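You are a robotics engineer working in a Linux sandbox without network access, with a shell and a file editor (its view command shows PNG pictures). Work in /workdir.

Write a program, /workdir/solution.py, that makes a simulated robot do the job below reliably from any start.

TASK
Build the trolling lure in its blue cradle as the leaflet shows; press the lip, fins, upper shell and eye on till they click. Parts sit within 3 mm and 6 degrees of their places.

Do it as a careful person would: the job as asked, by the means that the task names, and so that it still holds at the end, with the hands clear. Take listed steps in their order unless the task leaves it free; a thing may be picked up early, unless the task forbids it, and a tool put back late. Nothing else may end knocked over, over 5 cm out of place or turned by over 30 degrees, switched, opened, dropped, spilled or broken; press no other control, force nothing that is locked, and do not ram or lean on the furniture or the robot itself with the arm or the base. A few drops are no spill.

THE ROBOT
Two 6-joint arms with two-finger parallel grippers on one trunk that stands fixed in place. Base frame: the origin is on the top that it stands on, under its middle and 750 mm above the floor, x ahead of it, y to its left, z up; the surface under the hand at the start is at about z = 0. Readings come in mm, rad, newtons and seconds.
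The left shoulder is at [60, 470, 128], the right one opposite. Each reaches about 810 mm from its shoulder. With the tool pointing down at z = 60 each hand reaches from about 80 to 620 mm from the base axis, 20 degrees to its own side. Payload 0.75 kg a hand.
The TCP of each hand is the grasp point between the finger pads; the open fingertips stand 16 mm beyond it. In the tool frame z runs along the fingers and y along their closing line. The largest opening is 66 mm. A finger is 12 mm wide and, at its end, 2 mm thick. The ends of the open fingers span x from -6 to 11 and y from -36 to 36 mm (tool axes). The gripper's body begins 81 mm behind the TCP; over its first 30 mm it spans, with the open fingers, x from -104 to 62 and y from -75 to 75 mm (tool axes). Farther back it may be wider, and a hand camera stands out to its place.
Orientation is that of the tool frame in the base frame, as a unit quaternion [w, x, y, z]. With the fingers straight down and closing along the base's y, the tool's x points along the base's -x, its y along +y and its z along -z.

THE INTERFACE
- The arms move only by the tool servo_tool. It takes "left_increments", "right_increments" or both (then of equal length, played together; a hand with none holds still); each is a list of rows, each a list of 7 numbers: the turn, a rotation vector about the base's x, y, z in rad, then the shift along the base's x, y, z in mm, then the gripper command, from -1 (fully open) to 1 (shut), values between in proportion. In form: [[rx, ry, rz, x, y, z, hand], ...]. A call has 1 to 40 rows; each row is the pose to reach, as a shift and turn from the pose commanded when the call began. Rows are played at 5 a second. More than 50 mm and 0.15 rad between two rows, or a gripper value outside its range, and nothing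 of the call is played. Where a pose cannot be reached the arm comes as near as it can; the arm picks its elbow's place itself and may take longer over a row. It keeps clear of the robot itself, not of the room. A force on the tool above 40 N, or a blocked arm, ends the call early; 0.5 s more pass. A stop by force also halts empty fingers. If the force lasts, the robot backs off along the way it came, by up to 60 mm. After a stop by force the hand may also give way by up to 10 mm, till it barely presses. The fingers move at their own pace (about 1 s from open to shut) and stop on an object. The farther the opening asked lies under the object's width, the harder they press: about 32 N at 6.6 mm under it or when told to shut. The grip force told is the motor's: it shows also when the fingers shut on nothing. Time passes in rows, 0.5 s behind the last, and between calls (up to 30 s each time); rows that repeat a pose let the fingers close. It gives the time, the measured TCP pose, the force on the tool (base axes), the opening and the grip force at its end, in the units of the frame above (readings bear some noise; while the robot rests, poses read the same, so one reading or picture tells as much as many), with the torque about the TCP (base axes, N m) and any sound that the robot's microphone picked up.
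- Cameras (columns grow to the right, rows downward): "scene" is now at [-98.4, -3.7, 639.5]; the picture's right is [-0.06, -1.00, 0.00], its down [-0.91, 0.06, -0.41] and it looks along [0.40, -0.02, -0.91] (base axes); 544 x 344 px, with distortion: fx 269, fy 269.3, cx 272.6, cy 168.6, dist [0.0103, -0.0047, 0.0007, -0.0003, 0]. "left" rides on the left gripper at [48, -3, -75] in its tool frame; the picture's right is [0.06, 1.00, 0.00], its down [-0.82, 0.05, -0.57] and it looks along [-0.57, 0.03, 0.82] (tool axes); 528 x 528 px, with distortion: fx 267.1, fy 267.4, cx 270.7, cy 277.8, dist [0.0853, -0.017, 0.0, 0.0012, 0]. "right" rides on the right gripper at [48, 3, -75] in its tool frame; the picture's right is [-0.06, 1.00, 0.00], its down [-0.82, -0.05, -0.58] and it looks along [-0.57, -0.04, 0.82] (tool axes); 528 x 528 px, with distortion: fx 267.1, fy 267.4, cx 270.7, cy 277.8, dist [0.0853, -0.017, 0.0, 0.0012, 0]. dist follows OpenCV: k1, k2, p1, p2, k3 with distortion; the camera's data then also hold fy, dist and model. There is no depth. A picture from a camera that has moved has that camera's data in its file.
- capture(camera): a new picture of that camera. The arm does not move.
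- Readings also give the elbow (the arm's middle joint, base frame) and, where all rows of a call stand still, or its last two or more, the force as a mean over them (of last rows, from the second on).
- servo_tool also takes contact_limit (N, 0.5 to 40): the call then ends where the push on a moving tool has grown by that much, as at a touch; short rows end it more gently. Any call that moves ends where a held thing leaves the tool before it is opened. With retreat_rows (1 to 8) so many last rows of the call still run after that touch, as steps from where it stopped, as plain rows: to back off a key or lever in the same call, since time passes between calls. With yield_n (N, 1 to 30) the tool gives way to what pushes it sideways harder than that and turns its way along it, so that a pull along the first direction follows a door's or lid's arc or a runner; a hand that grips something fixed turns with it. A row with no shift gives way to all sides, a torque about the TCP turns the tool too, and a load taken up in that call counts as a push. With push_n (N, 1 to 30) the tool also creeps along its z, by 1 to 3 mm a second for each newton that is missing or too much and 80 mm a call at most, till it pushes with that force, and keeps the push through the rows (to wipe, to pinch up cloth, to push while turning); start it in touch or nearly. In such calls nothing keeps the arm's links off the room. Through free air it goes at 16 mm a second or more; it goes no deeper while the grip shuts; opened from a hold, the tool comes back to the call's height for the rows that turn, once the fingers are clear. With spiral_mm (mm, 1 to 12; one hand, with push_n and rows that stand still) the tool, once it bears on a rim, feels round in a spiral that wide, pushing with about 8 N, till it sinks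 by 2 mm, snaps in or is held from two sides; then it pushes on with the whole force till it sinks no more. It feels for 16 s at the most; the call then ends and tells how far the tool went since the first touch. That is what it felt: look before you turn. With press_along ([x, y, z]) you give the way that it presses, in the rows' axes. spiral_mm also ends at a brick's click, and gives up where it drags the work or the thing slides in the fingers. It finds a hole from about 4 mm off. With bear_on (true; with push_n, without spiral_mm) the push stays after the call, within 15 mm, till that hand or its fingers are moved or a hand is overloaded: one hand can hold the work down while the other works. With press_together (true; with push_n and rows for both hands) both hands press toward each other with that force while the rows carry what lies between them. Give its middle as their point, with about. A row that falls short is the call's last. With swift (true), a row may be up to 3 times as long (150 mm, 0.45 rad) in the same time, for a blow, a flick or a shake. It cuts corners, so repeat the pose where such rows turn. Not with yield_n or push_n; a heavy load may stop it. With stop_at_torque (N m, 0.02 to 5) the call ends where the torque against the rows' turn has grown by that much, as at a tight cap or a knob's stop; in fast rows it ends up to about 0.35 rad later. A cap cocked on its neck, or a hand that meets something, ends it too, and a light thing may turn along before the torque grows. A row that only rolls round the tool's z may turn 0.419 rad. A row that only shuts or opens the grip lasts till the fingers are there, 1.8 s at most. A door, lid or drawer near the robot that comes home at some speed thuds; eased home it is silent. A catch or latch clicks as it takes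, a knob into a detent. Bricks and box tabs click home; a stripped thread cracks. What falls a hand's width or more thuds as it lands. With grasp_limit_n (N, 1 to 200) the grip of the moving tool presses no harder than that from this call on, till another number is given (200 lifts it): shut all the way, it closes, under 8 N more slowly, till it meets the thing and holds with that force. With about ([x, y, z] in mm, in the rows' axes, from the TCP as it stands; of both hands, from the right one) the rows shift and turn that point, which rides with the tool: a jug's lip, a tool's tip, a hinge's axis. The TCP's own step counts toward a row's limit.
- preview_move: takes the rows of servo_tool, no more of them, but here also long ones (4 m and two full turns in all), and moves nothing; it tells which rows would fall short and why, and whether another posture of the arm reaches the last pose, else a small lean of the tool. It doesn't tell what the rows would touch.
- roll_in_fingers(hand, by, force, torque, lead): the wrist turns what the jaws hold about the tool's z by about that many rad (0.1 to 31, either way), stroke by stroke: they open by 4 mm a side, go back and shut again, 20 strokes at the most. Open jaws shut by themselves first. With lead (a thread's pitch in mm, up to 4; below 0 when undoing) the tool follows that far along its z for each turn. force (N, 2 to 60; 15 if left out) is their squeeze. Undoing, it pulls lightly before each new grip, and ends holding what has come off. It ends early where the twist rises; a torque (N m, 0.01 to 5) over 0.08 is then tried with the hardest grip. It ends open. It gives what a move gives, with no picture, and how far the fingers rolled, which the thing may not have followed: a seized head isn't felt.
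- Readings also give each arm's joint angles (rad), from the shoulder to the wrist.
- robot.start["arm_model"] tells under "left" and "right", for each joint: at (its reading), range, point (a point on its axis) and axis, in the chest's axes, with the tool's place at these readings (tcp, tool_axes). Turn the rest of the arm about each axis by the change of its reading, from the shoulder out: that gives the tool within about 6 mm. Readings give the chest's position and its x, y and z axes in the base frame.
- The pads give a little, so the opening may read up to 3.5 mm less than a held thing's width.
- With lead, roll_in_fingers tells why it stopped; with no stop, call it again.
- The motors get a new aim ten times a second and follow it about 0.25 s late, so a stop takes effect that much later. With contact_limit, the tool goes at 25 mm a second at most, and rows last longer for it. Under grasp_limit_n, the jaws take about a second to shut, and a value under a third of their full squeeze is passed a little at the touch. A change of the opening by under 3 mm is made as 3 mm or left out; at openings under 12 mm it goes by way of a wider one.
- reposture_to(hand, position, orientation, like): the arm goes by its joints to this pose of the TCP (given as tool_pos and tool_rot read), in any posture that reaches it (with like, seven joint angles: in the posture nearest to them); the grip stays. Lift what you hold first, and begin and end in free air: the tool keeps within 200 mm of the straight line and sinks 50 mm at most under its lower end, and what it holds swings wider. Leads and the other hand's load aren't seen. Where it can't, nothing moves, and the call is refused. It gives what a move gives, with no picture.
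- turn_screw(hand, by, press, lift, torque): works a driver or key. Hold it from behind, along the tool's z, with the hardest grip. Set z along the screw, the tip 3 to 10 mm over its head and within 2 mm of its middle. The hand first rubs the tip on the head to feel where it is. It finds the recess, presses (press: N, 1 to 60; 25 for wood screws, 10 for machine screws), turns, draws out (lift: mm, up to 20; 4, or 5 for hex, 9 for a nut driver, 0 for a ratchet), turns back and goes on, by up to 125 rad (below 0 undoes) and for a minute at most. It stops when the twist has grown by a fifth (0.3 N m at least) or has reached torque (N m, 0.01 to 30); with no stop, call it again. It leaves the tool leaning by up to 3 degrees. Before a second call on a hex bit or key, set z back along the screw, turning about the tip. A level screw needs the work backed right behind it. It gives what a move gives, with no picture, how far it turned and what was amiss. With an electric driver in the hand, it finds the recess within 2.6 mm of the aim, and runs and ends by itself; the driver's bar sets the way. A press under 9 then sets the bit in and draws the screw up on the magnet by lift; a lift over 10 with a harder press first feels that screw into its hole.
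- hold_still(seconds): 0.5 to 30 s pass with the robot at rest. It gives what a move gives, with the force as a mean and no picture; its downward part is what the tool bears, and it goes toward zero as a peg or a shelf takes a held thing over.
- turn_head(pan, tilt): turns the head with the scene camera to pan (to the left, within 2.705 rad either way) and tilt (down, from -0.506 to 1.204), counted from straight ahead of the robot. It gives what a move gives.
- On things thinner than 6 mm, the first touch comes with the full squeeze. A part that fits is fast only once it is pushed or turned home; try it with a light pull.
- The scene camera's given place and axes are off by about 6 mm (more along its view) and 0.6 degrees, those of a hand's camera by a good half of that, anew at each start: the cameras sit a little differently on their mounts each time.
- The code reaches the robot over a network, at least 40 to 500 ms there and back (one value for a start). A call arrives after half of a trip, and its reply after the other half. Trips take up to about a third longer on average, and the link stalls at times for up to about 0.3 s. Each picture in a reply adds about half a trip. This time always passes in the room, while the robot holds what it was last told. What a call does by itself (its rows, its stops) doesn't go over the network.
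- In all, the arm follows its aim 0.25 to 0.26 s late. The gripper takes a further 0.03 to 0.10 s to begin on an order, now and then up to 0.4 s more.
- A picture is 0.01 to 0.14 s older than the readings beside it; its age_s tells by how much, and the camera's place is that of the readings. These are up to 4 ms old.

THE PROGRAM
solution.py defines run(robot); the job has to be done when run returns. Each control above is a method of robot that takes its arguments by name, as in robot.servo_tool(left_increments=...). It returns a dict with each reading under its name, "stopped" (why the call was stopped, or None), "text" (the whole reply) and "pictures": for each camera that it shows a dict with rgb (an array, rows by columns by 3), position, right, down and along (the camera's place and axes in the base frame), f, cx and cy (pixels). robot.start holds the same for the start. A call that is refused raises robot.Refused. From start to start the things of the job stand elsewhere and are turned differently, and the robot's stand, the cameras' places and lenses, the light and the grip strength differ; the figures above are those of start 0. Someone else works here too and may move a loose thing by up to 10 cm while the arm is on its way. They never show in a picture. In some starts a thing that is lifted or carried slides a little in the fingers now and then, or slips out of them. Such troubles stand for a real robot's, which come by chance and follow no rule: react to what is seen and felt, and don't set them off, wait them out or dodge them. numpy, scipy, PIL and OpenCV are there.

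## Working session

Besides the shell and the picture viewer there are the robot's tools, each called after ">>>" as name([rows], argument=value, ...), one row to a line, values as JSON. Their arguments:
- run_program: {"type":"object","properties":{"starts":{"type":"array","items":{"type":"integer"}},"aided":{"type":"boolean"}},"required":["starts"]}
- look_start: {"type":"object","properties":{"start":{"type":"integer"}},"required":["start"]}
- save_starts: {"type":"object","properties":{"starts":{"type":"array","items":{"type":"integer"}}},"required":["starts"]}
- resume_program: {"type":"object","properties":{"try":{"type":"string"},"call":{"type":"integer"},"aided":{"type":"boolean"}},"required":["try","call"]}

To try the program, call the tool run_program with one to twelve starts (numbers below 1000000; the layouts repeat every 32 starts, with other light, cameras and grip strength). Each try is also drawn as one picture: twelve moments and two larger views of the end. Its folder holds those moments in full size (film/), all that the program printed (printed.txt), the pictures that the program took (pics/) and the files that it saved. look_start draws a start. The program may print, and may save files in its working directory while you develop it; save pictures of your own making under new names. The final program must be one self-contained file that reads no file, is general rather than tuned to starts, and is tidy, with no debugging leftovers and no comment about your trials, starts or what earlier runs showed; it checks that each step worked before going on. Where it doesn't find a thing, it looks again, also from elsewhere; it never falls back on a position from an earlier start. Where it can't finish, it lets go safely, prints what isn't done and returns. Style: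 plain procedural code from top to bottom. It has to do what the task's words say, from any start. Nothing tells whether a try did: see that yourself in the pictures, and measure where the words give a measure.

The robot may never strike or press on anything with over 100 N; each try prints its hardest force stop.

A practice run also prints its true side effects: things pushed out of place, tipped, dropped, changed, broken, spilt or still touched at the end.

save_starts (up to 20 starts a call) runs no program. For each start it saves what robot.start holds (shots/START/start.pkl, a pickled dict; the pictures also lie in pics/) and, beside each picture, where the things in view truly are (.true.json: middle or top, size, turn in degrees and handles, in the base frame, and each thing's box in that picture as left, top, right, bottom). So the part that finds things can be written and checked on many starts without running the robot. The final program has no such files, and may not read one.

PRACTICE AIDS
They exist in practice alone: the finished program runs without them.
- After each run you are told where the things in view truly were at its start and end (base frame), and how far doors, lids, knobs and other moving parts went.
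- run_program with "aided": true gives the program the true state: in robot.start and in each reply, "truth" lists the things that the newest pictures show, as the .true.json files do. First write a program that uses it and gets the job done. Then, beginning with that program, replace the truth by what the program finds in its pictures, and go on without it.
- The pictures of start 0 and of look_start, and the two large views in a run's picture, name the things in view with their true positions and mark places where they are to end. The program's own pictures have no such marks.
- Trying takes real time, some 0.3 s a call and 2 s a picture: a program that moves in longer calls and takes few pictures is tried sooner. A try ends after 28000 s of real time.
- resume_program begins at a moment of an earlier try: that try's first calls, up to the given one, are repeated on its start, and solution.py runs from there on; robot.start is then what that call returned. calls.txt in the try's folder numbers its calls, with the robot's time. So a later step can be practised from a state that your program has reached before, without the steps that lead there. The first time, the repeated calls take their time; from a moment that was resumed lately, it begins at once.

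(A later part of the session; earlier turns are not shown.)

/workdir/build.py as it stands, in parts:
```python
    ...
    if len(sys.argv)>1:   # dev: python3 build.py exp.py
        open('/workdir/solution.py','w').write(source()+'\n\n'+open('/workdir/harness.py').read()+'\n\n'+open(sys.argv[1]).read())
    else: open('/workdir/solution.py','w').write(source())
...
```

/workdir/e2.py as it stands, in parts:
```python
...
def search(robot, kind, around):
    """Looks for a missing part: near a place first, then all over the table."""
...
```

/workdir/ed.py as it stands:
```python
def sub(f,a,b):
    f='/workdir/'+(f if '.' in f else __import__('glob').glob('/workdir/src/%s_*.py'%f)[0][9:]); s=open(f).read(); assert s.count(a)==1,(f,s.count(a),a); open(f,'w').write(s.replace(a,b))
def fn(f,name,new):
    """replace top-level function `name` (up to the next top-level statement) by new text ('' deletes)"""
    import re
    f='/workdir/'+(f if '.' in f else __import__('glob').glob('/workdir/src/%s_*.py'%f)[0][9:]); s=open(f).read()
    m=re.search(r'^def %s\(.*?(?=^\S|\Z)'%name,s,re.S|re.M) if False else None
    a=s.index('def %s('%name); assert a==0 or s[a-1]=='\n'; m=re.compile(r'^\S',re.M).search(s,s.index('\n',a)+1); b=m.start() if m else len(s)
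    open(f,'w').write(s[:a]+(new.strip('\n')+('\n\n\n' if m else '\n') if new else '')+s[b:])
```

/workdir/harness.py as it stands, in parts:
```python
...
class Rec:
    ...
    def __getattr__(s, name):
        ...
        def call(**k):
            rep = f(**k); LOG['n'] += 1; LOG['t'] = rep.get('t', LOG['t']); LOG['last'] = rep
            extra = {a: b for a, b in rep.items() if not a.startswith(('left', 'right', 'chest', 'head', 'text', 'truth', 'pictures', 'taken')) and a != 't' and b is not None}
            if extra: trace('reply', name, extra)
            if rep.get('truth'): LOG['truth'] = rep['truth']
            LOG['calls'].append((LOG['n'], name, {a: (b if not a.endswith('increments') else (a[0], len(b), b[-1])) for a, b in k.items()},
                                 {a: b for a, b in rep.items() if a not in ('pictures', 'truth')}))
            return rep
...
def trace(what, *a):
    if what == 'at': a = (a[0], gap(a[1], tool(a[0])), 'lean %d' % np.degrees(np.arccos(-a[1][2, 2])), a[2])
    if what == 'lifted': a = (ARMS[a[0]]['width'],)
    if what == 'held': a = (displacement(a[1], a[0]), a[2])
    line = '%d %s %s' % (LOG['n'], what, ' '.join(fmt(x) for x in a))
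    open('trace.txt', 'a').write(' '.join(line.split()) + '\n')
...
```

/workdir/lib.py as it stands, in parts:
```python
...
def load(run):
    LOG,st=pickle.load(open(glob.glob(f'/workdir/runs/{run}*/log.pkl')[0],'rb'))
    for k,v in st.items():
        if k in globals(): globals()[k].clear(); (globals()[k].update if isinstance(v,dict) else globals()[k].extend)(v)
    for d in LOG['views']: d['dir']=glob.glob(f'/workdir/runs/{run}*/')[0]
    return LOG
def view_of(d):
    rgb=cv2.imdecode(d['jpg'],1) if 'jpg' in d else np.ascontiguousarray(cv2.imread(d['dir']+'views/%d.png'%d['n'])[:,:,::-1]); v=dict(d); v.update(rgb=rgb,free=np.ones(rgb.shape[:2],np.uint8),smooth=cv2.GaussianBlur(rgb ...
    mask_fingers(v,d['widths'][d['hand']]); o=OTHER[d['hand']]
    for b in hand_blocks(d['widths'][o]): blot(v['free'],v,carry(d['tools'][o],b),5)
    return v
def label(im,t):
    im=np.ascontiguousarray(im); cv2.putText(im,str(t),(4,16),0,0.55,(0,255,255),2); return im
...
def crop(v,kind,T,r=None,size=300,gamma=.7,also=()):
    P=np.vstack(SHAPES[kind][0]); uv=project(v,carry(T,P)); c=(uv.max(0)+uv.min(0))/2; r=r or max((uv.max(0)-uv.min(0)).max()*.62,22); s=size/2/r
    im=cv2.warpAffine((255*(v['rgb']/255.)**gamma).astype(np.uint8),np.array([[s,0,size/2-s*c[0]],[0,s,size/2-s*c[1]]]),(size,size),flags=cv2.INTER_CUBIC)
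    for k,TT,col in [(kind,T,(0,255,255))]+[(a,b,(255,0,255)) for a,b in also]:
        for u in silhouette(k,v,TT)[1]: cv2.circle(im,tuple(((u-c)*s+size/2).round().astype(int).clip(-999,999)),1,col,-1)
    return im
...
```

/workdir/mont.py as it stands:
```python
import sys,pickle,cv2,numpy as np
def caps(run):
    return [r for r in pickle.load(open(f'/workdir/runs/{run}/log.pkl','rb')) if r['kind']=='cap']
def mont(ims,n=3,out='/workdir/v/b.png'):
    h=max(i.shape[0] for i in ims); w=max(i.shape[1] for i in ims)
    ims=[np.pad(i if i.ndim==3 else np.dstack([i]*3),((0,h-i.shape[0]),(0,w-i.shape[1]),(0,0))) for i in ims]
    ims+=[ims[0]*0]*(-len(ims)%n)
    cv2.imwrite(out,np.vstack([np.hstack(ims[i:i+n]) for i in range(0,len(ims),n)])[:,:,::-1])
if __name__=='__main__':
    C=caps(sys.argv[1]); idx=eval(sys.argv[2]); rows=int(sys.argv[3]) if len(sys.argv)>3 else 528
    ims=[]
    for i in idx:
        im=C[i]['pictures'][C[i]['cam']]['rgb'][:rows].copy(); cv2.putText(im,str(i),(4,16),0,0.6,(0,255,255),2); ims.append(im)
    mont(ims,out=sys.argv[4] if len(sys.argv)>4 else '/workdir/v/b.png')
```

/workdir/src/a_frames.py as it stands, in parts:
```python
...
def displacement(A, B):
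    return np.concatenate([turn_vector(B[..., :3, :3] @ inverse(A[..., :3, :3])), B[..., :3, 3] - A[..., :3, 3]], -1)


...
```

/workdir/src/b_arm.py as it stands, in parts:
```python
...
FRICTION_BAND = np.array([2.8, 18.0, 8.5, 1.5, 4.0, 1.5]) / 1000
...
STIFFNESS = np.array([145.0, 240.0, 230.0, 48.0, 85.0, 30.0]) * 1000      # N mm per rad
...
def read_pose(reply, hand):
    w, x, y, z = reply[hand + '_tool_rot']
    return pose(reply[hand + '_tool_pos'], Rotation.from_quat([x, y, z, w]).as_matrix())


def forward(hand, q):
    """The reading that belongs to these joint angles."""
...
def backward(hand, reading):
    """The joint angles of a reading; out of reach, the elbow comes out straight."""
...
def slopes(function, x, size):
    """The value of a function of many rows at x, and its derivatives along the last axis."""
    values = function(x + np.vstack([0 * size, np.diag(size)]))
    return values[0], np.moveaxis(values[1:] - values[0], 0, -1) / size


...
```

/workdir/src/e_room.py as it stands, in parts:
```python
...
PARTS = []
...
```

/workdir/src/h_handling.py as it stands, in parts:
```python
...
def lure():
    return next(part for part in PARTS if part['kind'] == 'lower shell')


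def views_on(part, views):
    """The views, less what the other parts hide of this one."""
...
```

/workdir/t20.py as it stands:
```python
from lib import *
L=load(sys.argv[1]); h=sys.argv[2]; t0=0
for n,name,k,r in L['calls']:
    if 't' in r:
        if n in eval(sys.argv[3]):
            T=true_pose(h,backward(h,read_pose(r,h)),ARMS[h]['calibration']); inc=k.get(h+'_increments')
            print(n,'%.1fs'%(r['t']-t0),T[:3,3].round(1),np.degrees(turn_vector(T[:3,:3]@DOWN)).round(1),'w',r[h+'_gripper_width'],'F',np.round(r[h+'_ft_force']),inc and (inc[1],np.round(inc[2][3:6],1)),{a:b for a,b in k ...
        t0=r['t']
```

```bash
cd /workdir; python3 - <<'E'
from ed import *
sub('harness.py',"'pictures', 'taken'))","'pictures', 'taken', 'stops so far', 'stopped in'))")
sub('harness.py',"if extra: trace('reply', name, extra)","if extra: trace('reply', *[str(b)[:75] for b in extra.values()])")
E
sed -i -E "/reply servo_tool \{'stops so far'/d; s/reply servo_tool \{'heard': '([a-z, ]*)'.*/reply \1/; s/reply servo_tool \{'stopped': 'stopped in row [0-9]+ \([a-z ]*\): (.{30}).*'heard': '([a-z, ]*)'.*/reply STOP \1 \2/; s/reply servo_tool \{'stopped': 'stopped in row [0-9]+ \([a-z ]*\): (.{30}).*/reply STOP \1/" runs/021_*/trace.txt
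cat > sm.py <<'E'
import sys,glob,re
# sm.py run [kinds regex]: one line per step
pat=sys.argv[2] if len(sys.argv)>2 else '.'
for f in sorted(glob.glob('/workdir/runs/%s*/trace.txt'%sys.argv[1])):
    s=open(f).read(); name=f.split('/')[-2].split('start')[1]
    for blk in re.split(r'(?m)^(?=\d+ =====)',s)[1:]:
        L=[l.split(' ',2) for l in blk.strip().split('\n')]
        if not re.search(pat,L[0][2]): continue
        o=[name,L[0][0],L[0][2]+':']
        for i,l in enumerate(L[1:],1):
            w=l[1]; a=l[2] if len(l)>2 else ''; nx=L[i+1][1] if i+1<len(L) else ''
            num=re.findall(r'-?\d+\.?\d*(?:e-?\d+)?|inf',a)
            if w=='plan': o.append(a[0].upper()+num[-1][:3])
            elif w=='lifted': o.append('w'+num[0][:-1])
            elif w=='miss': o.append('m') if o[-1][0]!='m' else o.append(o.pop()+'m')
            elif w=='low' and nx!='low': o.append('h%.1f'%float(num[2]))
            elif w=='reply': o.append('<'+a.replace('the force on the tool passed i','F').replace(' ','')[:22]+'>')
            elif w=='press': o.append('p'+num[0]+'/'+num[-1].rstrip('.'))
            elif w=='seat': o.append('seat'+a.replace(' r[','[').replace('[ ','['))
            elif w=='search': o.append('S')
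            elif w=='TRUE': o.append('T'+re.sub(r'array|[()\[\] ]|\.0|\.(?=[,\]])','',a.replace(') (',' | ')))
            elif w not in('low','held','lure','watch','confirm','at','MARK'): o.append('{'+w+' '+a[:40]+'}')
        print(' '.join(o))
E
python3 sm.py 021 "eye|upper"; python3 sm.py 021 "lip|lower"
```

```text
33 383 upper shell 0: R0.7 w52.6 mm h1.5 p8/17 p14/18 <snap,snap> p19/25 p24/31 <STOPF> p29/1 seat[-0.3 -1. 0.4][-0.1 -1.6 -0. ] 0.67 T-72,1,54,-90,0|-72,1,34,-90,0
33 432 eye 0: R3.1 w12.9 mm h3.5 mmmmm h3.4 mm h3.6 mmm h4.8 p8/10 p14/18 p19/23 p24/28 <STOPF> p29/2 seat[0.4 0.2 -2.2][0.2 0. -0. ] 0.04 T-13,93,17,70,180|-72,1,34,-90,0
34 529 upper shell 0: R0.2 w52.6 mmmm h0.3 p8/14 <snap> p14/19 p19/28 <snap> p24/32 <STOPF> p29/2 seat[0.3 0.2 0.4][-0.4 -2.5 -0.2] 0.50 T-72,1,54,-90,0|-72,1,34,-90,0
34 591 eye 0: R1.5 w12.4 mmm h0.9 p8/13 p14/15 <snap> p19/24 p24/29 <STOPF> p29/0 seat[-0.7 1.6 0.6][-0.3 -1.9 0. ] 0.35 TNone-72,1,34,-90,0
35 429 upper shell 0: R0.4 w52.5 mmmmm h1.7 p8/16 p14/20 <snap> p19/21 p24/29 <STOPFsnap> p29/6 <pop> <snap> seat[-0.6 -1.4 1. ][-0.4 -1.3 -0. ] 0.71 T-71,-8,57,-90,5|-73,-9,38,-90,5
35 500 eye 0: R2.4 w12.5 mm h5.9 mmm h6.0 mm h6.2 mm h1.7 <snap> p8/13 p14/18 p19/22 p24/26 <STOPF> p29/0 seat[-0.5 0.3 -0.7][-0.1 -0.1 0.1] 0.05 TNone-73,-14,39,-91,7
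36 329 upper shell 0: R0.2 w52.2 mmm h1.3 p8/17 <snap> p14/22 <snap,snap> p19/25 p24/30 <STOPF> p29/4 seat[-0.4 -0.6 0.4][0.1 -2.2 0.5] 0.62 T-72,1,54,-90,0|-72,1,34,-90,0
36 392 eye 0: R1.8 w12.2 mm h5.9 mm h5.4 mm h5.9 mm h5.4 p8/8 p14/24 p19/25 p24/36 <STOPF> p29/-1 seat[0.3 -1.8 3.9][1.1 0.7 -0.4] 0.36 T-66,78,68,-136,0|-72,1,34,-90,0
37 361 upper shell 0: R0.6 w52.5 mm h1.3 p8/16 <snap> p14/22 p19/28 p24/30 <STOPF> p29/-2 seat[-0.4 -1. 0.6][0. -1.4 0. ] 0.62 T-72,1,54,-90,0|-72,1,34,-90,0
37 407 eye 0: L1.2 w12.6 mmmmm h8.8 mm h7.0 mm h8.3 mmmmm h8.2 p8/7 p14/24 p19/28 p24/32 <STOPF> p29/6 <pop> seat[-0. 0.1 -1.6][-0.4 -0.2 -0.1] 0.06 TNone-71,1,34,-90,0
38 421 upper shell 0: R0.0 w52.5 mm h2.2 p8/14 <snap,snap> p14/22 p19/26 p24/34 <STOPF> p29/5 seat[-0.2 0.5 0.9][0.1 -1.4 0.1] 0.56 T-72,2,54,-90,0|-72,2,34,-90,0
38 466 eye 0: R2.0 w12.5 mm h7.5 mm h2.6 mmmmm h10.0 mmmmm h3.0 p8/1 p14/18 p19/24 p24/34 <STOPF> p29/7 seat[0.1 0.1 -0.5][0.7 0.3 -0.1] 0.04 T11,72,17,-31,180|-72,1,34,-90,0
41 399 upper shell 0: R0.6 w52.6 mm h2.2 p8/18 p14/21 <snap,snap> p19/26 p24/32 <STOPF> p29/-1 seat[-0.2 -0.9 0.3][0. -1.8 0.3] 0.64 T-72,1,54,-90,0|-72,1,34,-90,0
41 442 eye 0: R3.1 w12.3 mm h6.4 mmmmm h6.6 mmm h6.8 mm h7.0 p8/7 p14/18 p19/23 p24/28 <STOPF> p29/4 seat[0.1 -0.1 0.5][-0.7 -0.6 -0.1] 0.05 T13,78,17,-7,90|-72,1,34,-90,0
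43 378 upper shell 0: R0.1 w52.1 mmmm h1.7 p8/16 <snap,snap> p14/21 p19/27 p24/33 <STOPF> p29/7 seat[-0.4 -2. 0.5][0.1 -1.4 -0.1] 0.64 T-72,-4,56,-90,2|-72,-4,37,-90,2
43 440 eye 0: R1.2 w12.5 mmmmm h9.0 mmmmm h8.4 mm h8.7 mmmm h8.5 p8/6 <snap> p14/22 p19/28 p24/31 <STOPF> p29/3 seat[-0.7 -1. 0.7][0.1 -0.3 0.1] 0.09 T-66,82,62,91,0|-72,2,34,-90,0
46 532 upper shell 0: R0.2 w52.6 mm h6.1 p8/20 <snap,snap,snap> p14/22 p19/30 p24/37 <STOPF> p29/4 seat[-0.6 -3.3 0.5][-0. -1.7 0.2] 0.64 T-71,-4,56,-90,2|-71,-4,37,-90,2
46 576 eye 0: R2.0 w12.3 mm h5.4 mm h5.4 mmm h5.5 mmm h5.8 p8/1 <snap> p14/19 p19/26 p24/35 <STOPF> p29/2 seat[-1.4 -0. 2.1][4.9 0.9 0.1] 0.30 T-66,75,61,150,3|-71,-6,37,-90,3
33 68 lower shell 0: L0.1 w51.8 mmmmm h1.6 seat[0.2 0.6 1.2][1. -0.2 -0.1] 0.81 T-72,3,36,-90,1|-72,3,36,-90,1
33 136 lip 0: S S
34 68 lower shell 0: L0.2 w51.6 mm h1.6 seat[-0.3 -0.8 1.8][-1.9 -0. -0.2] 0.76 T-72,1,37,-90,2|-72,1,37,-90,2
34 106 lip 0: S S R1.1 w1.8 mm h6.5 mm h7.1 mm h7.2 mm h7.2 p8/11 p14/19 p19/24 p24/29 <STOPF> p29/-1 seat[-0.3 -0.2 -0.6][-0. 0.3 -0.4] 0.05 T-98,92,46,-91,17|-72,-5,37,-90,3
35 68 lower shell 0: L0.3 w51.5 mm h2.1 seat[-0.5 -1.1 2.2][-1.9 0.2 -0. ] 0.84 T-72,1,37,-90,2|-72,1,37,-90,2
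35 107 lip 0: R1.5 w1.8 mmm h4.0 p8/13 p14/17 p19/22 p24/21 p29/26 seat[0.3 -0.3 1.5][-1.4 -1.7 -0.3] 0.11 T-96,88,42,-91,9|-69,-14,39,-90,12
36 68 lower shell 0: L0.2 w51.5 mm h0.3 seat[0.1 0.6 0. ][0.1 -0.1 -0. ] 0.83 T-72,2,34,-90,0|-72,2,34,-90,0
36 102 lip 0: R0.9 w1.9 mmm h6.9 mm h0.8 p8/16 p14/23 <snap> p19/28 p24/33 <STOPFpop> p29/6 seat[-0.4 0.1 0.2][-2. -2.8 -1.4] 0.71 T-97,104,43,-91,7|-72,1,37,-90,2
37 68 lower shell 0: L0.1 w51.6 mmmm h1.6 seat[0.1 0.5 -0.3][-0.1 0.2 -0. ] 0.81 T-72,2,34,-90,0|-72,2,34,-90,0
37 127 lip 0: L1.1 w1.8 mm h6.6 mmm h6.7 mmmm h1.1 p8/12 <snap> p14/15 p19/24 p24/35 <STOPF> p29/4 seat[-0.4 0.5 -0.2][0.3 0.1 0.6] 0.77 T-97,104,44,-90,0|-72,2,34,-90,0
38 68 lower shell 0: L0.3 w51.8 mmm h2.2 seat[-0.1 1.5 1.7][1.2 -0.5 0.3] 0.85 T-72,4,36,-90,1|-72,4,36,-90,1
38 116 lip 0: S S
40 68 lower shell 0: L1.3 w51.8 mmm <STOPtheheldthingleftth> S S S S
40 223 lip 0: S S
41 68 lower shell 0: L0.1 w51.7 mm h1.8 seat[-0.2 1.2 1.4][1.1 -0.1 0.2] 0.84 T-72,3,36,-90,1|-72,3,36,-90,1
41 103 lip 0: S S
43 68 lower shell 0: L1.9 w51.8 mmmmm h9.3 seat[-0.1 0.5 1.1][-0.1 -0.7 0.2] 0.10 T-74,-4,42,-92,6|-74,-4,42,-92,6
43 160 lip 0: S Linf
46 68 lower shell 0: L0.2 w51.8 mmmm h0.1 seat[0.1 0.4 -0.1][-0. -0. -0.] 0.84 T-72,2,34,-90,0|-72,2,34,-90,0
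46 128 lip 0: R1.2 w1.7 mmm h3.6 p8/16 p14/21 p19/25 p24/29 <STOPF> p29/5 seat[-0.1 -0.2 1.2][-3.1 -1.1 0.9] 0.14 T-97,94,42,-90,7|-70,-8,38,-90,10
```

```bash
cd /workdir; python3 sm.py 021 "fin" | sed 's/ p29.*seat/ seat/'; cat > t30.py <<'E'
exec(open('lib.py').read())
def jac(h,q):
    T=forward(h,q); return slopes(lambda q: displacement(T,forward(h,q)),q,np.full(6,1e-5))[1]
import re
X=[];Y=[]
for d in sorted(glob.glob('runs/021_*')):
    L=load(d[5:]); C={n:(k,r) for n,_,k,r in L['calls']}
    print(d[-2:],[(t['tilt']) for t in L['truth0'] if 'eye' in t['name']],end=' ')
    for l in open(d+'/trace.txt'):
        w=l.split()
        if w[1]=='press':
            n=int(w[0]); k,r=C[n]; r0=C[n-1][1]
            if r['stopped'] or 'heard' in r: continue
            h=[a for a in k if 'incr' in a][0][:-11]; q0=backward(h,read_pose(r0,h)); q=backward(h,read_pose(r,h))
            tq=-float(w[2])*jac(h,q0)[5]; ahead=tq/STIFFNESS+FRICTION_BAND*np.clip(tq/600,-1,1)
            X.append(q0+ahead-q); Y.append(-jac(h,q).T@np.r_[np.array(r[h+'_wrist_torque'])*1000,r[h+'_ft_force']]/1000)
X=np.array(X)*1000;Y=np.array(Y); print()
for j in range(5):
    A=np.c_[X[:,j],np.ones(len(X))]; c=np.linalg.lstsq(A,Y[:,j],rcond=None)[0]; print(j,'range',np.percentile(X[:,j],[5,95]),'K',c[0]*1000,'b',c[1],'res',(Y[:,j]-A@c).std())
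E
python3 t30.py
```

```text
33 230 belly fin 0: R0.2 w7.6 mmm h1.4 p8/19 <snap> p14/22 p19/26 p24/38 <STOPF> seat[0.5 0.3 -0.5][3.2 5.1 0.9] 0.76 T-91,-79,44,-91,0|-72,2,34,-90,0
33 285 back fin 0: R0.4 w7.8 mm h1.7 p8/20 p14/27 p19/31 <STOPF> p24/3 seat[0. -0.2 1. ][0.5 -0.4 0.3] 0.64 T-44,-26,45,-90,0|-72,1,34,-90,0
33 335 tail fin 0: R0.2 w7.6 mmm h1.8 p8/15 p14/18 <snap> p19/20 p24/26 seat[-0.1 0.3 0.6][0.3 -0.9 0.6] 0.70 T-72,-112,44,-89,0|-72,1,34,-90,0
34 300 belly fin 0: R0.3 w7.6 mm h7.3 mmmm h2.2 p8/13 p14/21 p19/28 p24/34 seat[-0.1 -0.1 1.2][-1.7 -0.9 0.2] 0.66 T-92,-86,50,-91,4|-72,-4,37,-90,4
34 366 back fin 0: R0.2 w7.5 mm h1.5 p8/15 <snap> p14/20 p19/23 p24/29 seat[-0.4 -0.2 -0.6][0.1 -0.8 -0.3] 0.71 T-44,-31,45,-90,6|-73,-4,37,-90,6
34 405 tail fin 0: R0.3 w7.9 mmm h4.6 mmm h4.3 mm h4.5 mm h0.9 p8/12 p14/20 p19/22 p24/27 <STOPF> seat[0.3 -1.1 0.5][0.9 0.2 -0.6] 0.08 T-72,-117,31,-89,64|-73,3,36,-90,1
35 163 belly fin 0: R0.7 w8.1 mmm h7.1 mm h7.6 mmmm h8.4 mm h8.5 p8/1 p14/15 p19/25 p24/34 <STOPF> seat[-0.1 0.3 -0.7][0.3 -0.1 -1.3] 0.01 T-117,-95,23,-59,159|-70,-13,38,-90,12
35 281 back fin 0: R0.3 w7.8 m h8.4 mm h8.2 mm h7.9 mm h7.8 p8/3 p14/20 p19/23 p24/24 seat[-0.4 0. 0.5][1.3 -1. 0.2] 0.03 T-23,-41,20,-75,37|-72,-9,38,-90,4
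35 360 tail fin 0: R0.3 w7.3 mmmmm h3.2 p8/16 p14/20 p19/25 p24/30 seat[-0.3 0. 2.1][0.5 0. 0.6] 0.76 T-72,-121,53,-89,5|-73,-7,37,-90,5
36 174 belly fin 0: L3.4 S R3.3 w7.4 mm h1.4 p8/11 p14/24 p19/27 <snap> p24/34 <STOPFpop> seat[0.4 -0.1 0.1][-0.7 2.6 1.2] 0.75 T-91,-80,45,-90,0|-72,2,34,-90,0
36 231 back fin 0: R0.8 w7.4 mmm h1.6 p8/13 p14/18 <snap> p19/23 p24/28 seat[-0.2 -0. -0.4][-0.2 -1.1 0.1] 0.60 T-44,-25,44,-90,0|-72,2,34,-90,0
36 286 tail fin 0: R0.2 w7.4 mm h2.1 p8/16 <snap> p14/20 p19/22 p24/30 seat[0. 0.4 0.8][0.5 -0.6 -0. ] 0.76 T-72,-113,44,-90,0|-72,1,34,-90,0
37 226 belly fin 0: R0.1 w8.1 mm h1.6 p8/16 <snap> p14/18 p19/24 p24/30 seat[0.1 0.1 -0.4][0.9 2.4 -0.1] 0.79 T-91,-79,44,-92,0|-72,2,34,-90,0
37 269 back fin 0: R0.6 w8.1 mm h0.7 p8/21 <snap> p14/29 p19/38 <STOPFpop> p24/4 <snap> seat[-0.1 -0. 0.3][-0.7 0.3 0.7] 0.71 T-45,-25,44,-89,0|-72,2,34,-90,0
37 314 tail fin 0: R0.5 w8.1 mm h1.1 p8/25 p14/35 <STOPF> p19/6 seat[0.3 0.9 1.4][0.5 0.9 -1.2] 0.77 T-72,-112,45,-91,0|-72,2,34,-90,0
38 207 belly fin 0: R0.2 w8.2 mmm h1.1 p8/16 p14/23 p19/28 p24/35 <STOPF> seat[0. 0.1 1.3][1.7 3.9 0.5] 0.75 T-91,-79,45,-91,0|-72,2,34,-90,0
38 263 back fin 0: R1.5 w0.0 S R1.4 w0.0 S
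38 312 tail fin 0: R0.6 w7.6 mmm h4.2 mmm h3.6 mmm h4.0 mm h2.5 p8/18 <snap> p14/23 p19/26 <STOPF> p24/2 seat[-0. 0.6 0.4][0.2 0.4 0.3] 0.77 T-72,-112,44,-90,0|-72,2,34,-90,0
41 193 belly fin 0: R0.2 w7.4 <STOPtheheldthingleftth> S S S S
41 318 back fin 0: R0.9 w8.0 mm h1.0 p8/18 <snap> p14/22 p19/28 p24/31 <STOPFpop> seat[-0.7 0. 0.5][1. -2.4 1.1] 0.61 T-44,-25,45,-90,0|-72,2,34,-90,0
41 361 tail fin 0: R0.7 w7.8 mm h1.6 <snap> p8/22 p14/28 p19/38 <STOPF> p24/-0 seat[0.1 0.7 0.2][-0. -1.5 -0.3] 0.72 T-72,-112,44,-90,0|-72,2,34,-90,0
43 207 belly fin 0: R1.0 w7.6 mmmmm h2.4 <snap> p8/20 p14/29 p19/34 <STOPF> p24/5 seat[0.3 0.2 -0.6][1. 4.2 0.9] 0.71 T-91,-82,49,-90,2|-72,-1,37,-90,2
43 284 back fin 0: R1.0 w7.9 mmm h2.3 p8/17 p14/25 p19/29 p24/33 <STOPF> seat[-0.4 0.4 1.7][0.4 0.7 1. ] 0.52 T-44,-30,48,-89,2|-72,-4,37,-90,2
43 337 tail fin 0: R0.8 w7.6 mm h1.5 <snap> p8/21 p14/26 p19/31 <STOPF> p24/5 seat[-0. 0.7 0.7][1.1 1.6 0.4] 0.88 T-72,-116,50,-90,2|-72,-3,37,-90,2
46 186 belly fin 0: R0.8 w7.6 mmmmm h10.6 mmmmm h9.7 mmmmm h9.4 mmmmm h9.4 p8/2 p14/13 p19/28 p24/33 <STOPFsnap> seat[-0.6 0.1 0.3][0.3 3.9 1.2] 0.74 T-90,-83,49,-91,2|-71,-2,37,-90,2
46 448 back fin 0: R0.3 w8.1 mm h1.1 p8/24 p14/31 <STOPF> p19/2 seat[0.6 -0.4 0.4][-2.2 0.7 1. ] 0.68 T-44,-30,49,-90,2|-71,-4,37,-90,2
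46 489 tail fin 0: R0.4 w7.6 mm h1.9 p8/19 p14/26 p19/30 p24/36 <STOPFsnap> seat[-0.2 0.6 0.3][0.6 0.5 -0.2] 0.80 T-71,-115,50,-90,2|-71,-1,37,-90,2
33 [] 34 [] 35 [0] 36 [0] 37 [0] 38 [] 40 [] 41 [0] 43 [0] 46 [0] 
0 range [-1.48  1.75] K 101.1740379556795 b 0.03458957692190559 res 0.3312880735569412
1 range [26.61 81.  ] K 215.7359682997448 b 0.003494948123884171 res 2.1127432870253147
2 range [ 2.29 34.54] K 271.73259910425696 b 3.7126682949640846 res 2.3760694178518147
3 range [-23.28  13.39] K 72.25522797651202 b -0.0009176515170520892 res 0.24432352329847934
4 range [-6.57 29.93] K 119.64250126863146 b 0.6218758844783114 res 0.7026118456971888
```

```bash
cd /workdir; cat > hv.py <<'E'
# hv.py size kind run:call ... crops of both cameras round the held part (or the part of the tag) at the last look pair before call
exec(open('lib.py').read())
size=int(sys.argv[1]); R=float(sys.argv[2]); ims=[]
for a in sys.argv[3:]:
    run,n=a.split(':'); L=load(run.replace('.','_start')); V=[d for d in L['views'] if d['n']<=int(n)][-2:]
    for d in V:
        v=view_of(d); after=[e for e in L['views'] if e['n']>V[-1]['n']]; PARTS[:]=d['parts']
        held=[p for p in PARTS if p['hand']]
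        p=(held or [min([p for p in PARTS if p['kind']==d['tag'][0]],key=lambda p:np.linalg.norm(p['pose'][:3,3]-d['tools'][d['hand']][:3,3]))])[0]
        top=([q for q in PARTS if q['kind']=='upper shell' and q['seat']==0] or [lure()])[0]
        r=R*267/np.linalg.norm(v['pose'][:3,3]-p['pose'][:3,3])
        ims.append(label(crop(views_on(p,[v])[0],p['kind'],p['pose'],r=r,size=size,also=[(top['kind'],top['pose'])]*(top is not p)),'%s:%d %s'%(run[-2:],d['n'],d['hand'][0])))
mont(ims,1560//size)
E
for s in 34 46 35; do grep " low " runs/021_start$s/trace.txt | awk '{print $1}' | tr '\n' ' ' | cut -c1-100; echo; done; for s in 33 36 37 43 ; do sed -n '/== eye/,$p' runs/021_start$s/trace.txt | grep -m1 " low "; done
```

```text
96 97 98 99 100 229 230 231 250 251 268 269 286 287 328 329 353 354 355 392 393 394 454 455 478 479 

119 120 121 122 123 173 174 175 263 264 322 323 378 379 434 435 478 479 480 518 519 520 521 563 564 

97 98 99 100 101 149 150 151 152 202 203 218 219 253 254 267 268 301 302 317 318 331 332 346 347 417

469 low [ 0.11 -0.72 3.59] 1.20
426 low [-0.22 0.2 5.94] 2.80
470 low [ 0.81 -0.81 9.05] 17.90
509 low [0. 0.5 9.21] 15.50
```

```bash
cd /workdir; python3 hv.py 390 36 021.34:229 021.34:268 021.46:173 021.35:149; cp v/b.png v/a.png; python3 hv.py 390 18 021.33:469 021.36:426 021.37:470 021.43:509
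```

```text
(no output)
```

View /workdir/v/a.png

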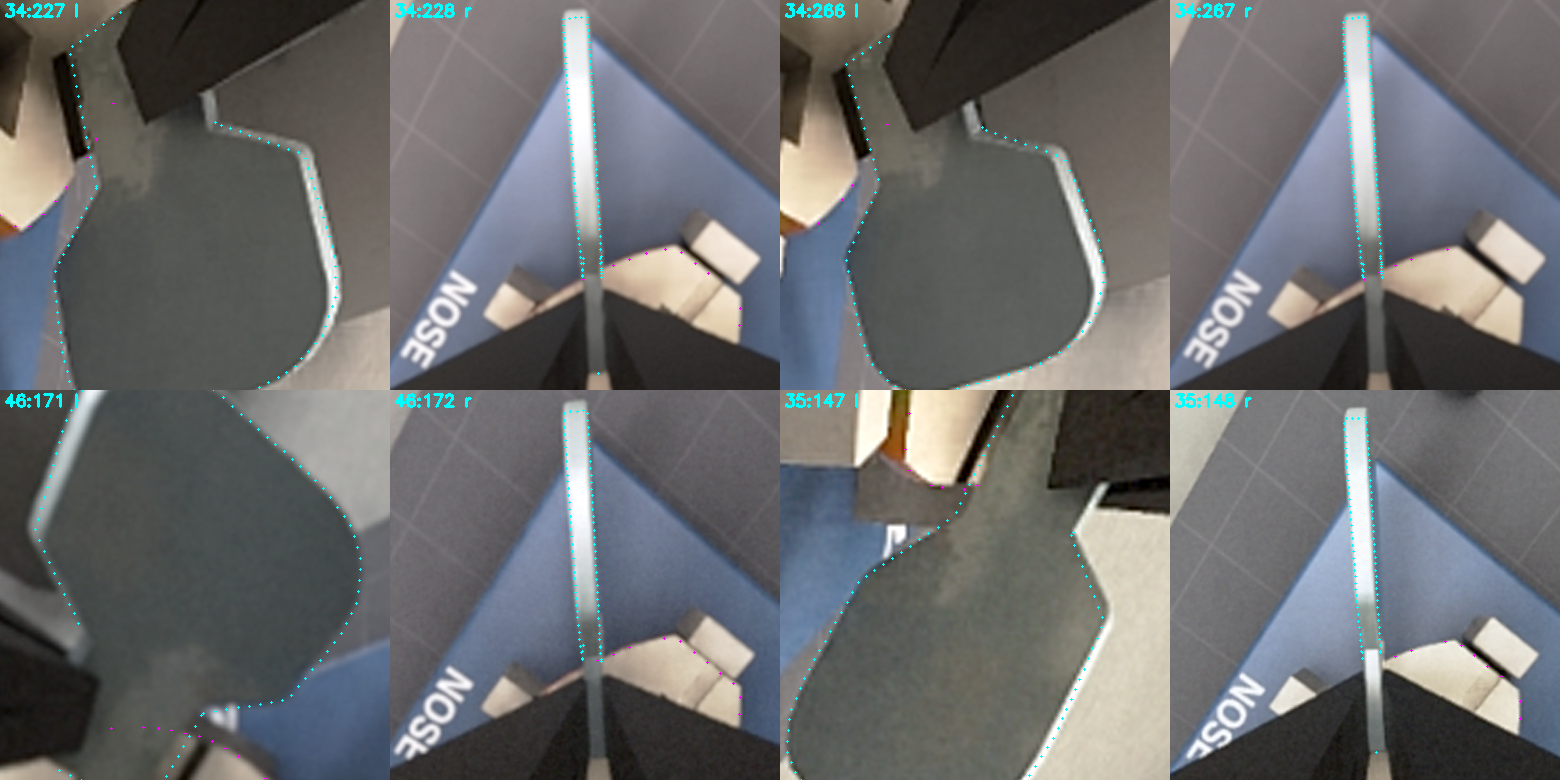

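View /workdir/v/b.png

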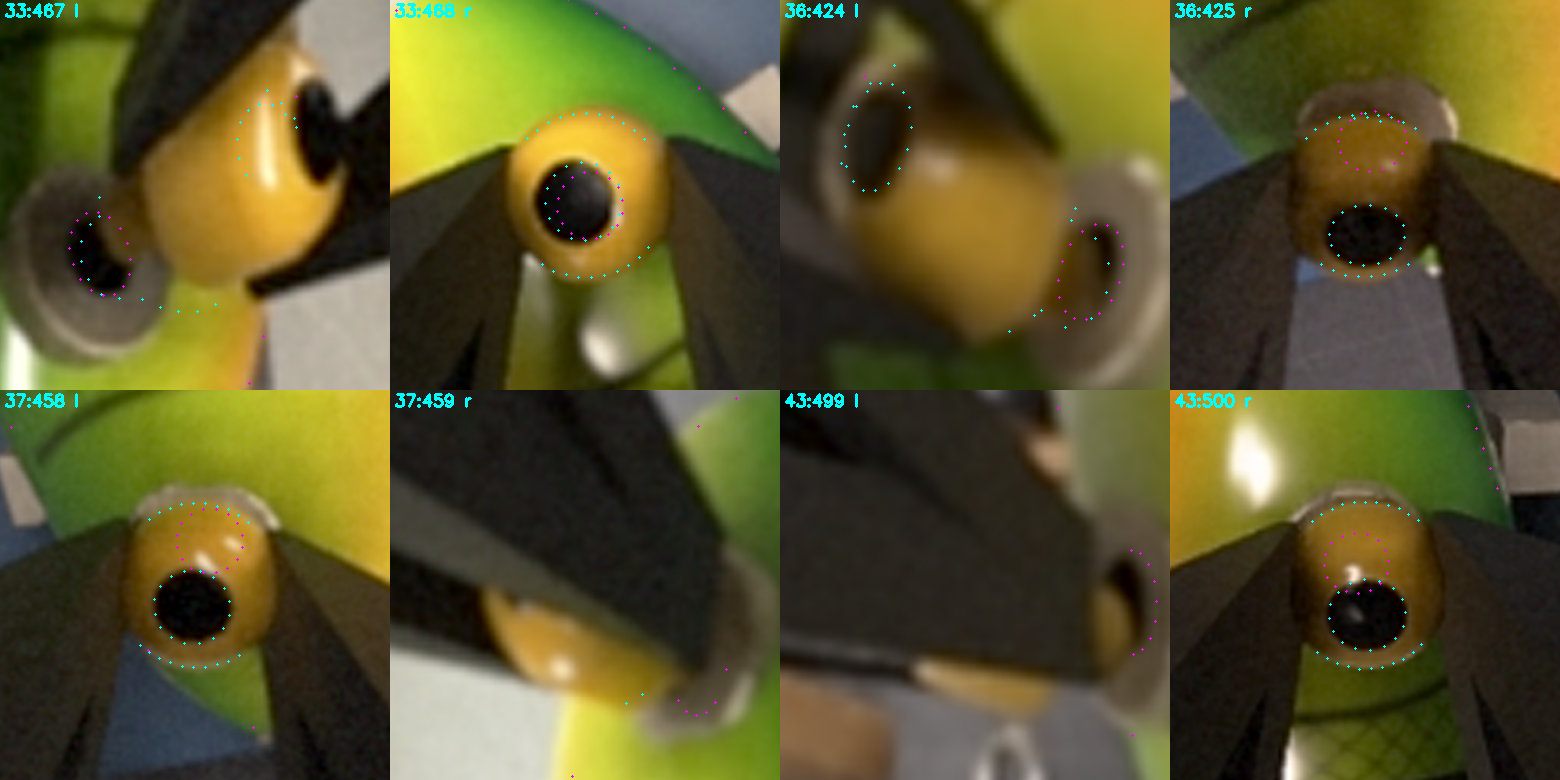

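```bash
cd /workdir; sed -n '/== lower/,/search/p' runs/021_start40/trace.txt | cut -c1-120; python3 t20.py 021_start40 left "range(76,125)" | cut -c1-120 | head -34; sed -n '/== belly/,/search/p' runs/021_start41/trace.txt | cut -c1-120;  python3 t20.py 021_start41 right "range(200,215)" | cut -c1-120
```

```text
68 ===== lower shell 0
68 plan left lower shell@[100.2 129. 24.5] s0.90 1.31
74 confirm lower shell@[100.2 129. 24.5] s0.90 lower shell@[100.2 129. 24.5] s0.89 [100.2 129. 34.1] r[ 0.1 0.1 -0. ]
83 at left [ 0.1 0.1 -0.3] r[-0.2 -0.1 0.1] lean 19 1.03
85 lifted 51.80
88 watch right 1534 149 [-0.01 0.77 -0.64] 0.69
92 held [-0.8 0.3 2.5] r[ -0.2 -14.3 -0.1] 0.73
92 miss [ 0.9 -0.3 -7.4] r[-14.6 -0.2 -0.2]
106 held [-1.5 -0.3 1.4] r[ -0.5 -11.7 -0.3] 0.77
106 miss [-0.1 -1. 1.1] r[-9.3 0.6 0.3]
116 held [-2. 0. 1.9] r[ -0.8 -12. -0.3] 0.76
116 miss [-0.3 -0.4 2.4] r[-8.4 1.6 0.5]
125 reply STOP the held thing left the tool; 
135 search lower shell 2 {'lower shell': 1, 'lip': 1}
76 1.7s [ 99.7 139.6  40.6] [-15.6  15.7  88.9] w 66.0 F [-5.  5.  0.] (4, array([4.9, 0.1, 5.2])) 
77 1.7s [ 99.6 138.3  43.3] [-15.6  15.8  88.9] w 66.0 F [-4.  5.  0.] (4, array([-1.3, -2.6,  3.7])) 
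78 1.8s [100.5 135.3  35.6] [-15.4  15.7  88.9] w 66.0 F [-4.  4.  0.] (5, array([ 1.4, -3.1, -8.8])) 
79 1.7s [100.1 134.   31.9] [-15.9  15.6  88.9] w 66.0 F [ 1. -2.  1.] (4, array([-3.3,  1.1, -5.3])) 
80 1.9s [ 98.8 132.6  25.8] [-16.3  15.7  88.9] w 66.0 F [ 1. -1.  2.] (5, array([-1.3, -0.8, -9.1])) 
81 1.7s [100.5 133.3  26.7] [-15.6  15.7  88.9] w 66.0 F [-5.  4.  1.] (4, array([ 5. , -0.2,  5.1])) 
82 1.6s [ 99.5 132.3  29.2] [-15.3  15.9  88.9] w 66.0 F [-4.  4. -0.] (4, array([-1.7, -2.8,  5.8])) 
83 1.7s [100.  133.   28.8] [-15.4  15.7  88.9] w 66.0 F [ 2. -3. -0.] (4, array([ 0.7,  4.1, -0.7])) 
84 2.1s [100.  133.3  28.5] [-15.4  15.7  88.7] w 51.8 F [ 1. -1.  6.] (4, array([0., 0., 0.])) {'grasp_limit_n': 200}
85 2.8s [101.1 134.   46. ] [-14.9  15.6  88.6] w 51.8 F [ 2. -1. -3.] (10, array([ 3. , -2.3, 36.9])) 
86 2.1s [103.1 132.7  90.1] [-14.9  15.8  88.8] w 51.8 F [-1.  0. -4.] (5, array([ 0.3,  1.1, 45.8])) 
87 3.0s [-69.9   5.   96.9] [-16.7  14.6  88.8] w 51.8 F [-3.  7. -2.] (11, array([-174.3, -128.7,  -15.5])) 
88 1.7s [-72.5   4.5  70.4] [-15.9  15.7  88.8] w 51.8 F [-1. -0.  1.] (4, array([ -2.3,   2.5, -31.3])) 
89 5.4s [-73.1   5.7  66.6] [-15.4  15.6  88.8] w 51.8 F [-1.  1. -1.] None 
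90 1.7s [-72.5   6.3  65.5] [-15.3  15.5  89.1] w 51.8 F [-1.  4.  1.] None 
93 3.2s [-74.    6.7  55.9] [-25.6  26.4  86.9] w 51.8 F [ 2. -6. -4.] (6, array([ 2.7,  1.4, 14.1])) 
94 1.9s [-73.4   6.5  61.4] [-26.1  26.7  87.2] w 51.8 F [-2. -0. -7.] (5, array([ 3.3, -3.2, 13.5])) 
95 1.6s [-72.    4.9  64.9] [-26.3  26.8  87.1] w 51.8 F [-2.  2. -7.] (4, array([ 1.9, -1.4,  5.5])) 
96 1.8s [-71.7   4.4  64.3] [-27.6  27.2  86.4] w 51.8 F [ 0. -5. -6.] (5, array([ -1. ,   3.1, -10.8])) 
97 2.3s [-71.9   4.1  60.6] [-29.1  27.9  85.9] w 51.8 F [-1. -3. -1.] (7, array([ -0.6,   1.8, -18.3])) 
98 1.6s [-71.9   4.2  59.4] [-29.6  28.1  85.7] w 51.8 F [-1. -4. -1.] (4, array([ 0.6,  0.9, -5.1])) 
99 1.5s [-71.6   4.4  58.5] [-29.9  28.2  85.6] w 51.8 F [-1. -4.  1.] (3, array([ 0.9,  0.9, -2.9])) 
100 1.5s [-71.5   4.5  57.5] [-30.   28.3  85.6] w 51.8 F [-2. -5.  0.] (3, array([ 0.3,  0.9, -2.2])) 
101 1.4s [-71.5   4.7  57.3] [-30.   28.3  85.6] w 51.8 F [-1. -5. -0.] (3, array([-0. ,  0.8,  1.8])) 
102 1.7s [-71.6   5.9  57.6] [-29.5  28.   85.6] w 51.8 F [-4.  1. -3.] (4, array([ 1.9, -3.7,  3.3])) 
103 1.5s [-71.8   5.8  57.8] [-29.4  27.8  85.8] w 51.8 F [-4.  5. -2.] (3, array([-2.5, -1.9, -0.3])) 
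104 1.5s [-71.7   5.7  57.9] [-29.4  27.8  85.8] w 51.8 F [-6.  7. -3.] (3, array([ 2.8,  0.5, -0.8])) 
107 3.3s [-71.5   4.6  62.2] [-35.7  35.2  84.6] w 51.8 F [ 1. -5. -6.] (6, array([-0.3,  1.6, 23.1])) 
108 1.6s [-71.9   4.7  64.7] [-35.8  35.4  84.9] w 51.8 F [ 1. -8. -8.] (4, array([-2.5, -0.8,  5.2])) 
109 1.7s [-71.6   4.7  66.2] [-36.4  35.2  84.3] w 51.8 F [ 0. -4. -7.] (4, array([ 0.1, -0.2,  2.7])) 
110 2.7s [-72.    4.8  63.6] [-39.   35.8  83.2] w 51.8 F [-1.  0. -2.] (9, array([ -1. ,   2. , -26.6])) 
111 1.6s [-72.    4.7  63.6] [-39.   35.8  83.2] w 51.8 F [-5.  8. -3.] (4, array([ 3.3, -2.5, -1.2])) 
112 1.7s [-71.    4.3  63.3] [-39.1  36.   82.9] w 51.8 F [-6.  9.  0.] (4, array([ 1.1, -0.6, -4.7])) 
113 2.0s [-71.7   4.3  60. ] [-40.4  36.2  82.4] w 51.8 F [-2. -2.  1.] (6, array([ -4.8,   3.9, -11.6])) 
193 ===== belly fin 0
193 plan right belly fin@[ -82.1 -175.7 15. ] s0.78 0.25
197 confirm belly fin@[ -82.1 -175.7 15. ] s0.78 belly fin@[ -82.1 -175.7 15.1] s0.77 [ -96.4 -173.1 18.2] r[ 16.2 0.4 1
204 at right [0.3 0.3 0.6] r[ 0.4 -0. -1.1] lean 4 0.10
206 lifted 7.40
208 reply STOP the held thing left the tool; 
208 watch left 11376 204 [-0.54 -0.67 -0.51] 0.17
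214 search belly fin 2 {'lip': 1, 'belly fin': 1}
200 1.5s [ -94.2 -172.3   36. ] [ -4.5   3.2 -36.8] w 18.2 F [ 0.  2. -0.] (4, array([-0.1, -4.6,  2.6])) 
201 2.0s [ -94.6 -173.    26.7] [ -3.7   3.1 -36.9] w 18.2 F [0. 0. 2.] (7, array([ -2.6,  -1.1, -16.5])) 
202 1.5s [ -96.3 -174.1   20.4] [ -3.7   3.2 -36.9] w 18.2 F [0. 1. 2.] (4, array([-1.2, -1. , -6.6])) 
203 1.4s [ -96.  -174.4   16.1] [ -3.8   3.2 -36.6] w 18.2 F [-1.  1.  2.] (4, array([ 2.1, -0.7, -3.8])) 
204 1.7s [ -95.9 -172.9   18.7] [ -4.    3.1 -36.7] w 18.2 F [-1. -4.  0.] (5, array([-0.6,  5.8,  6.1])) 
205 1.7s [ -96.  -172.6   18.8] [ -4.1   3.2 -36.7] w 7.4 F [-1. -3.  1.] (4, array([0., 0., 0.])) {'grasp_limit_n': 200
206 2.4s [ -96.5 -172.7   38.7] [ -4.4   2.8 -37. ] w 7.4 F [-0.  0. -3.] (9, array([-0.1,  2.3, 31.6])) 
207 1.8s [ -96.6 -171.9   74.5] [ -4.5   3.  -36.7] w 7.4 F [-1.  0. -3.] (5, array([-0.9, -0.1, 36.8])) 
208 5.7s [ -85.3 -110.5   81.1] [  6.6   8.5 101.3] w 0.0 F [-0. -0.  1.] (38, array([ 16.6, 101.9, -11.9])) 
209 4.1s [ -85.3 -110.5   81.3] [  6.6   8.5 101.3] w 0.0 F [ 0. -1. -0.] None 
210 3.8s [ -85.3 -110.5   81.3] [  6.6   8.5 101.3] w 0.0 F [-0. -1. -0.] None 
211 5.5s [-73.6 -96.6  73.6] [-16.7   3.  -29.2] w 0.0 F [-1. -5.  0.] (24, array([ 14.7,  12.7, -11.9])) 
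213 5.1s [-87.8 -82.5  66.9] [-0.9  1.2 74.6] w 0.0 F [2. 6. 0.] (20, array([-19.,  14.,   8.])) 
```

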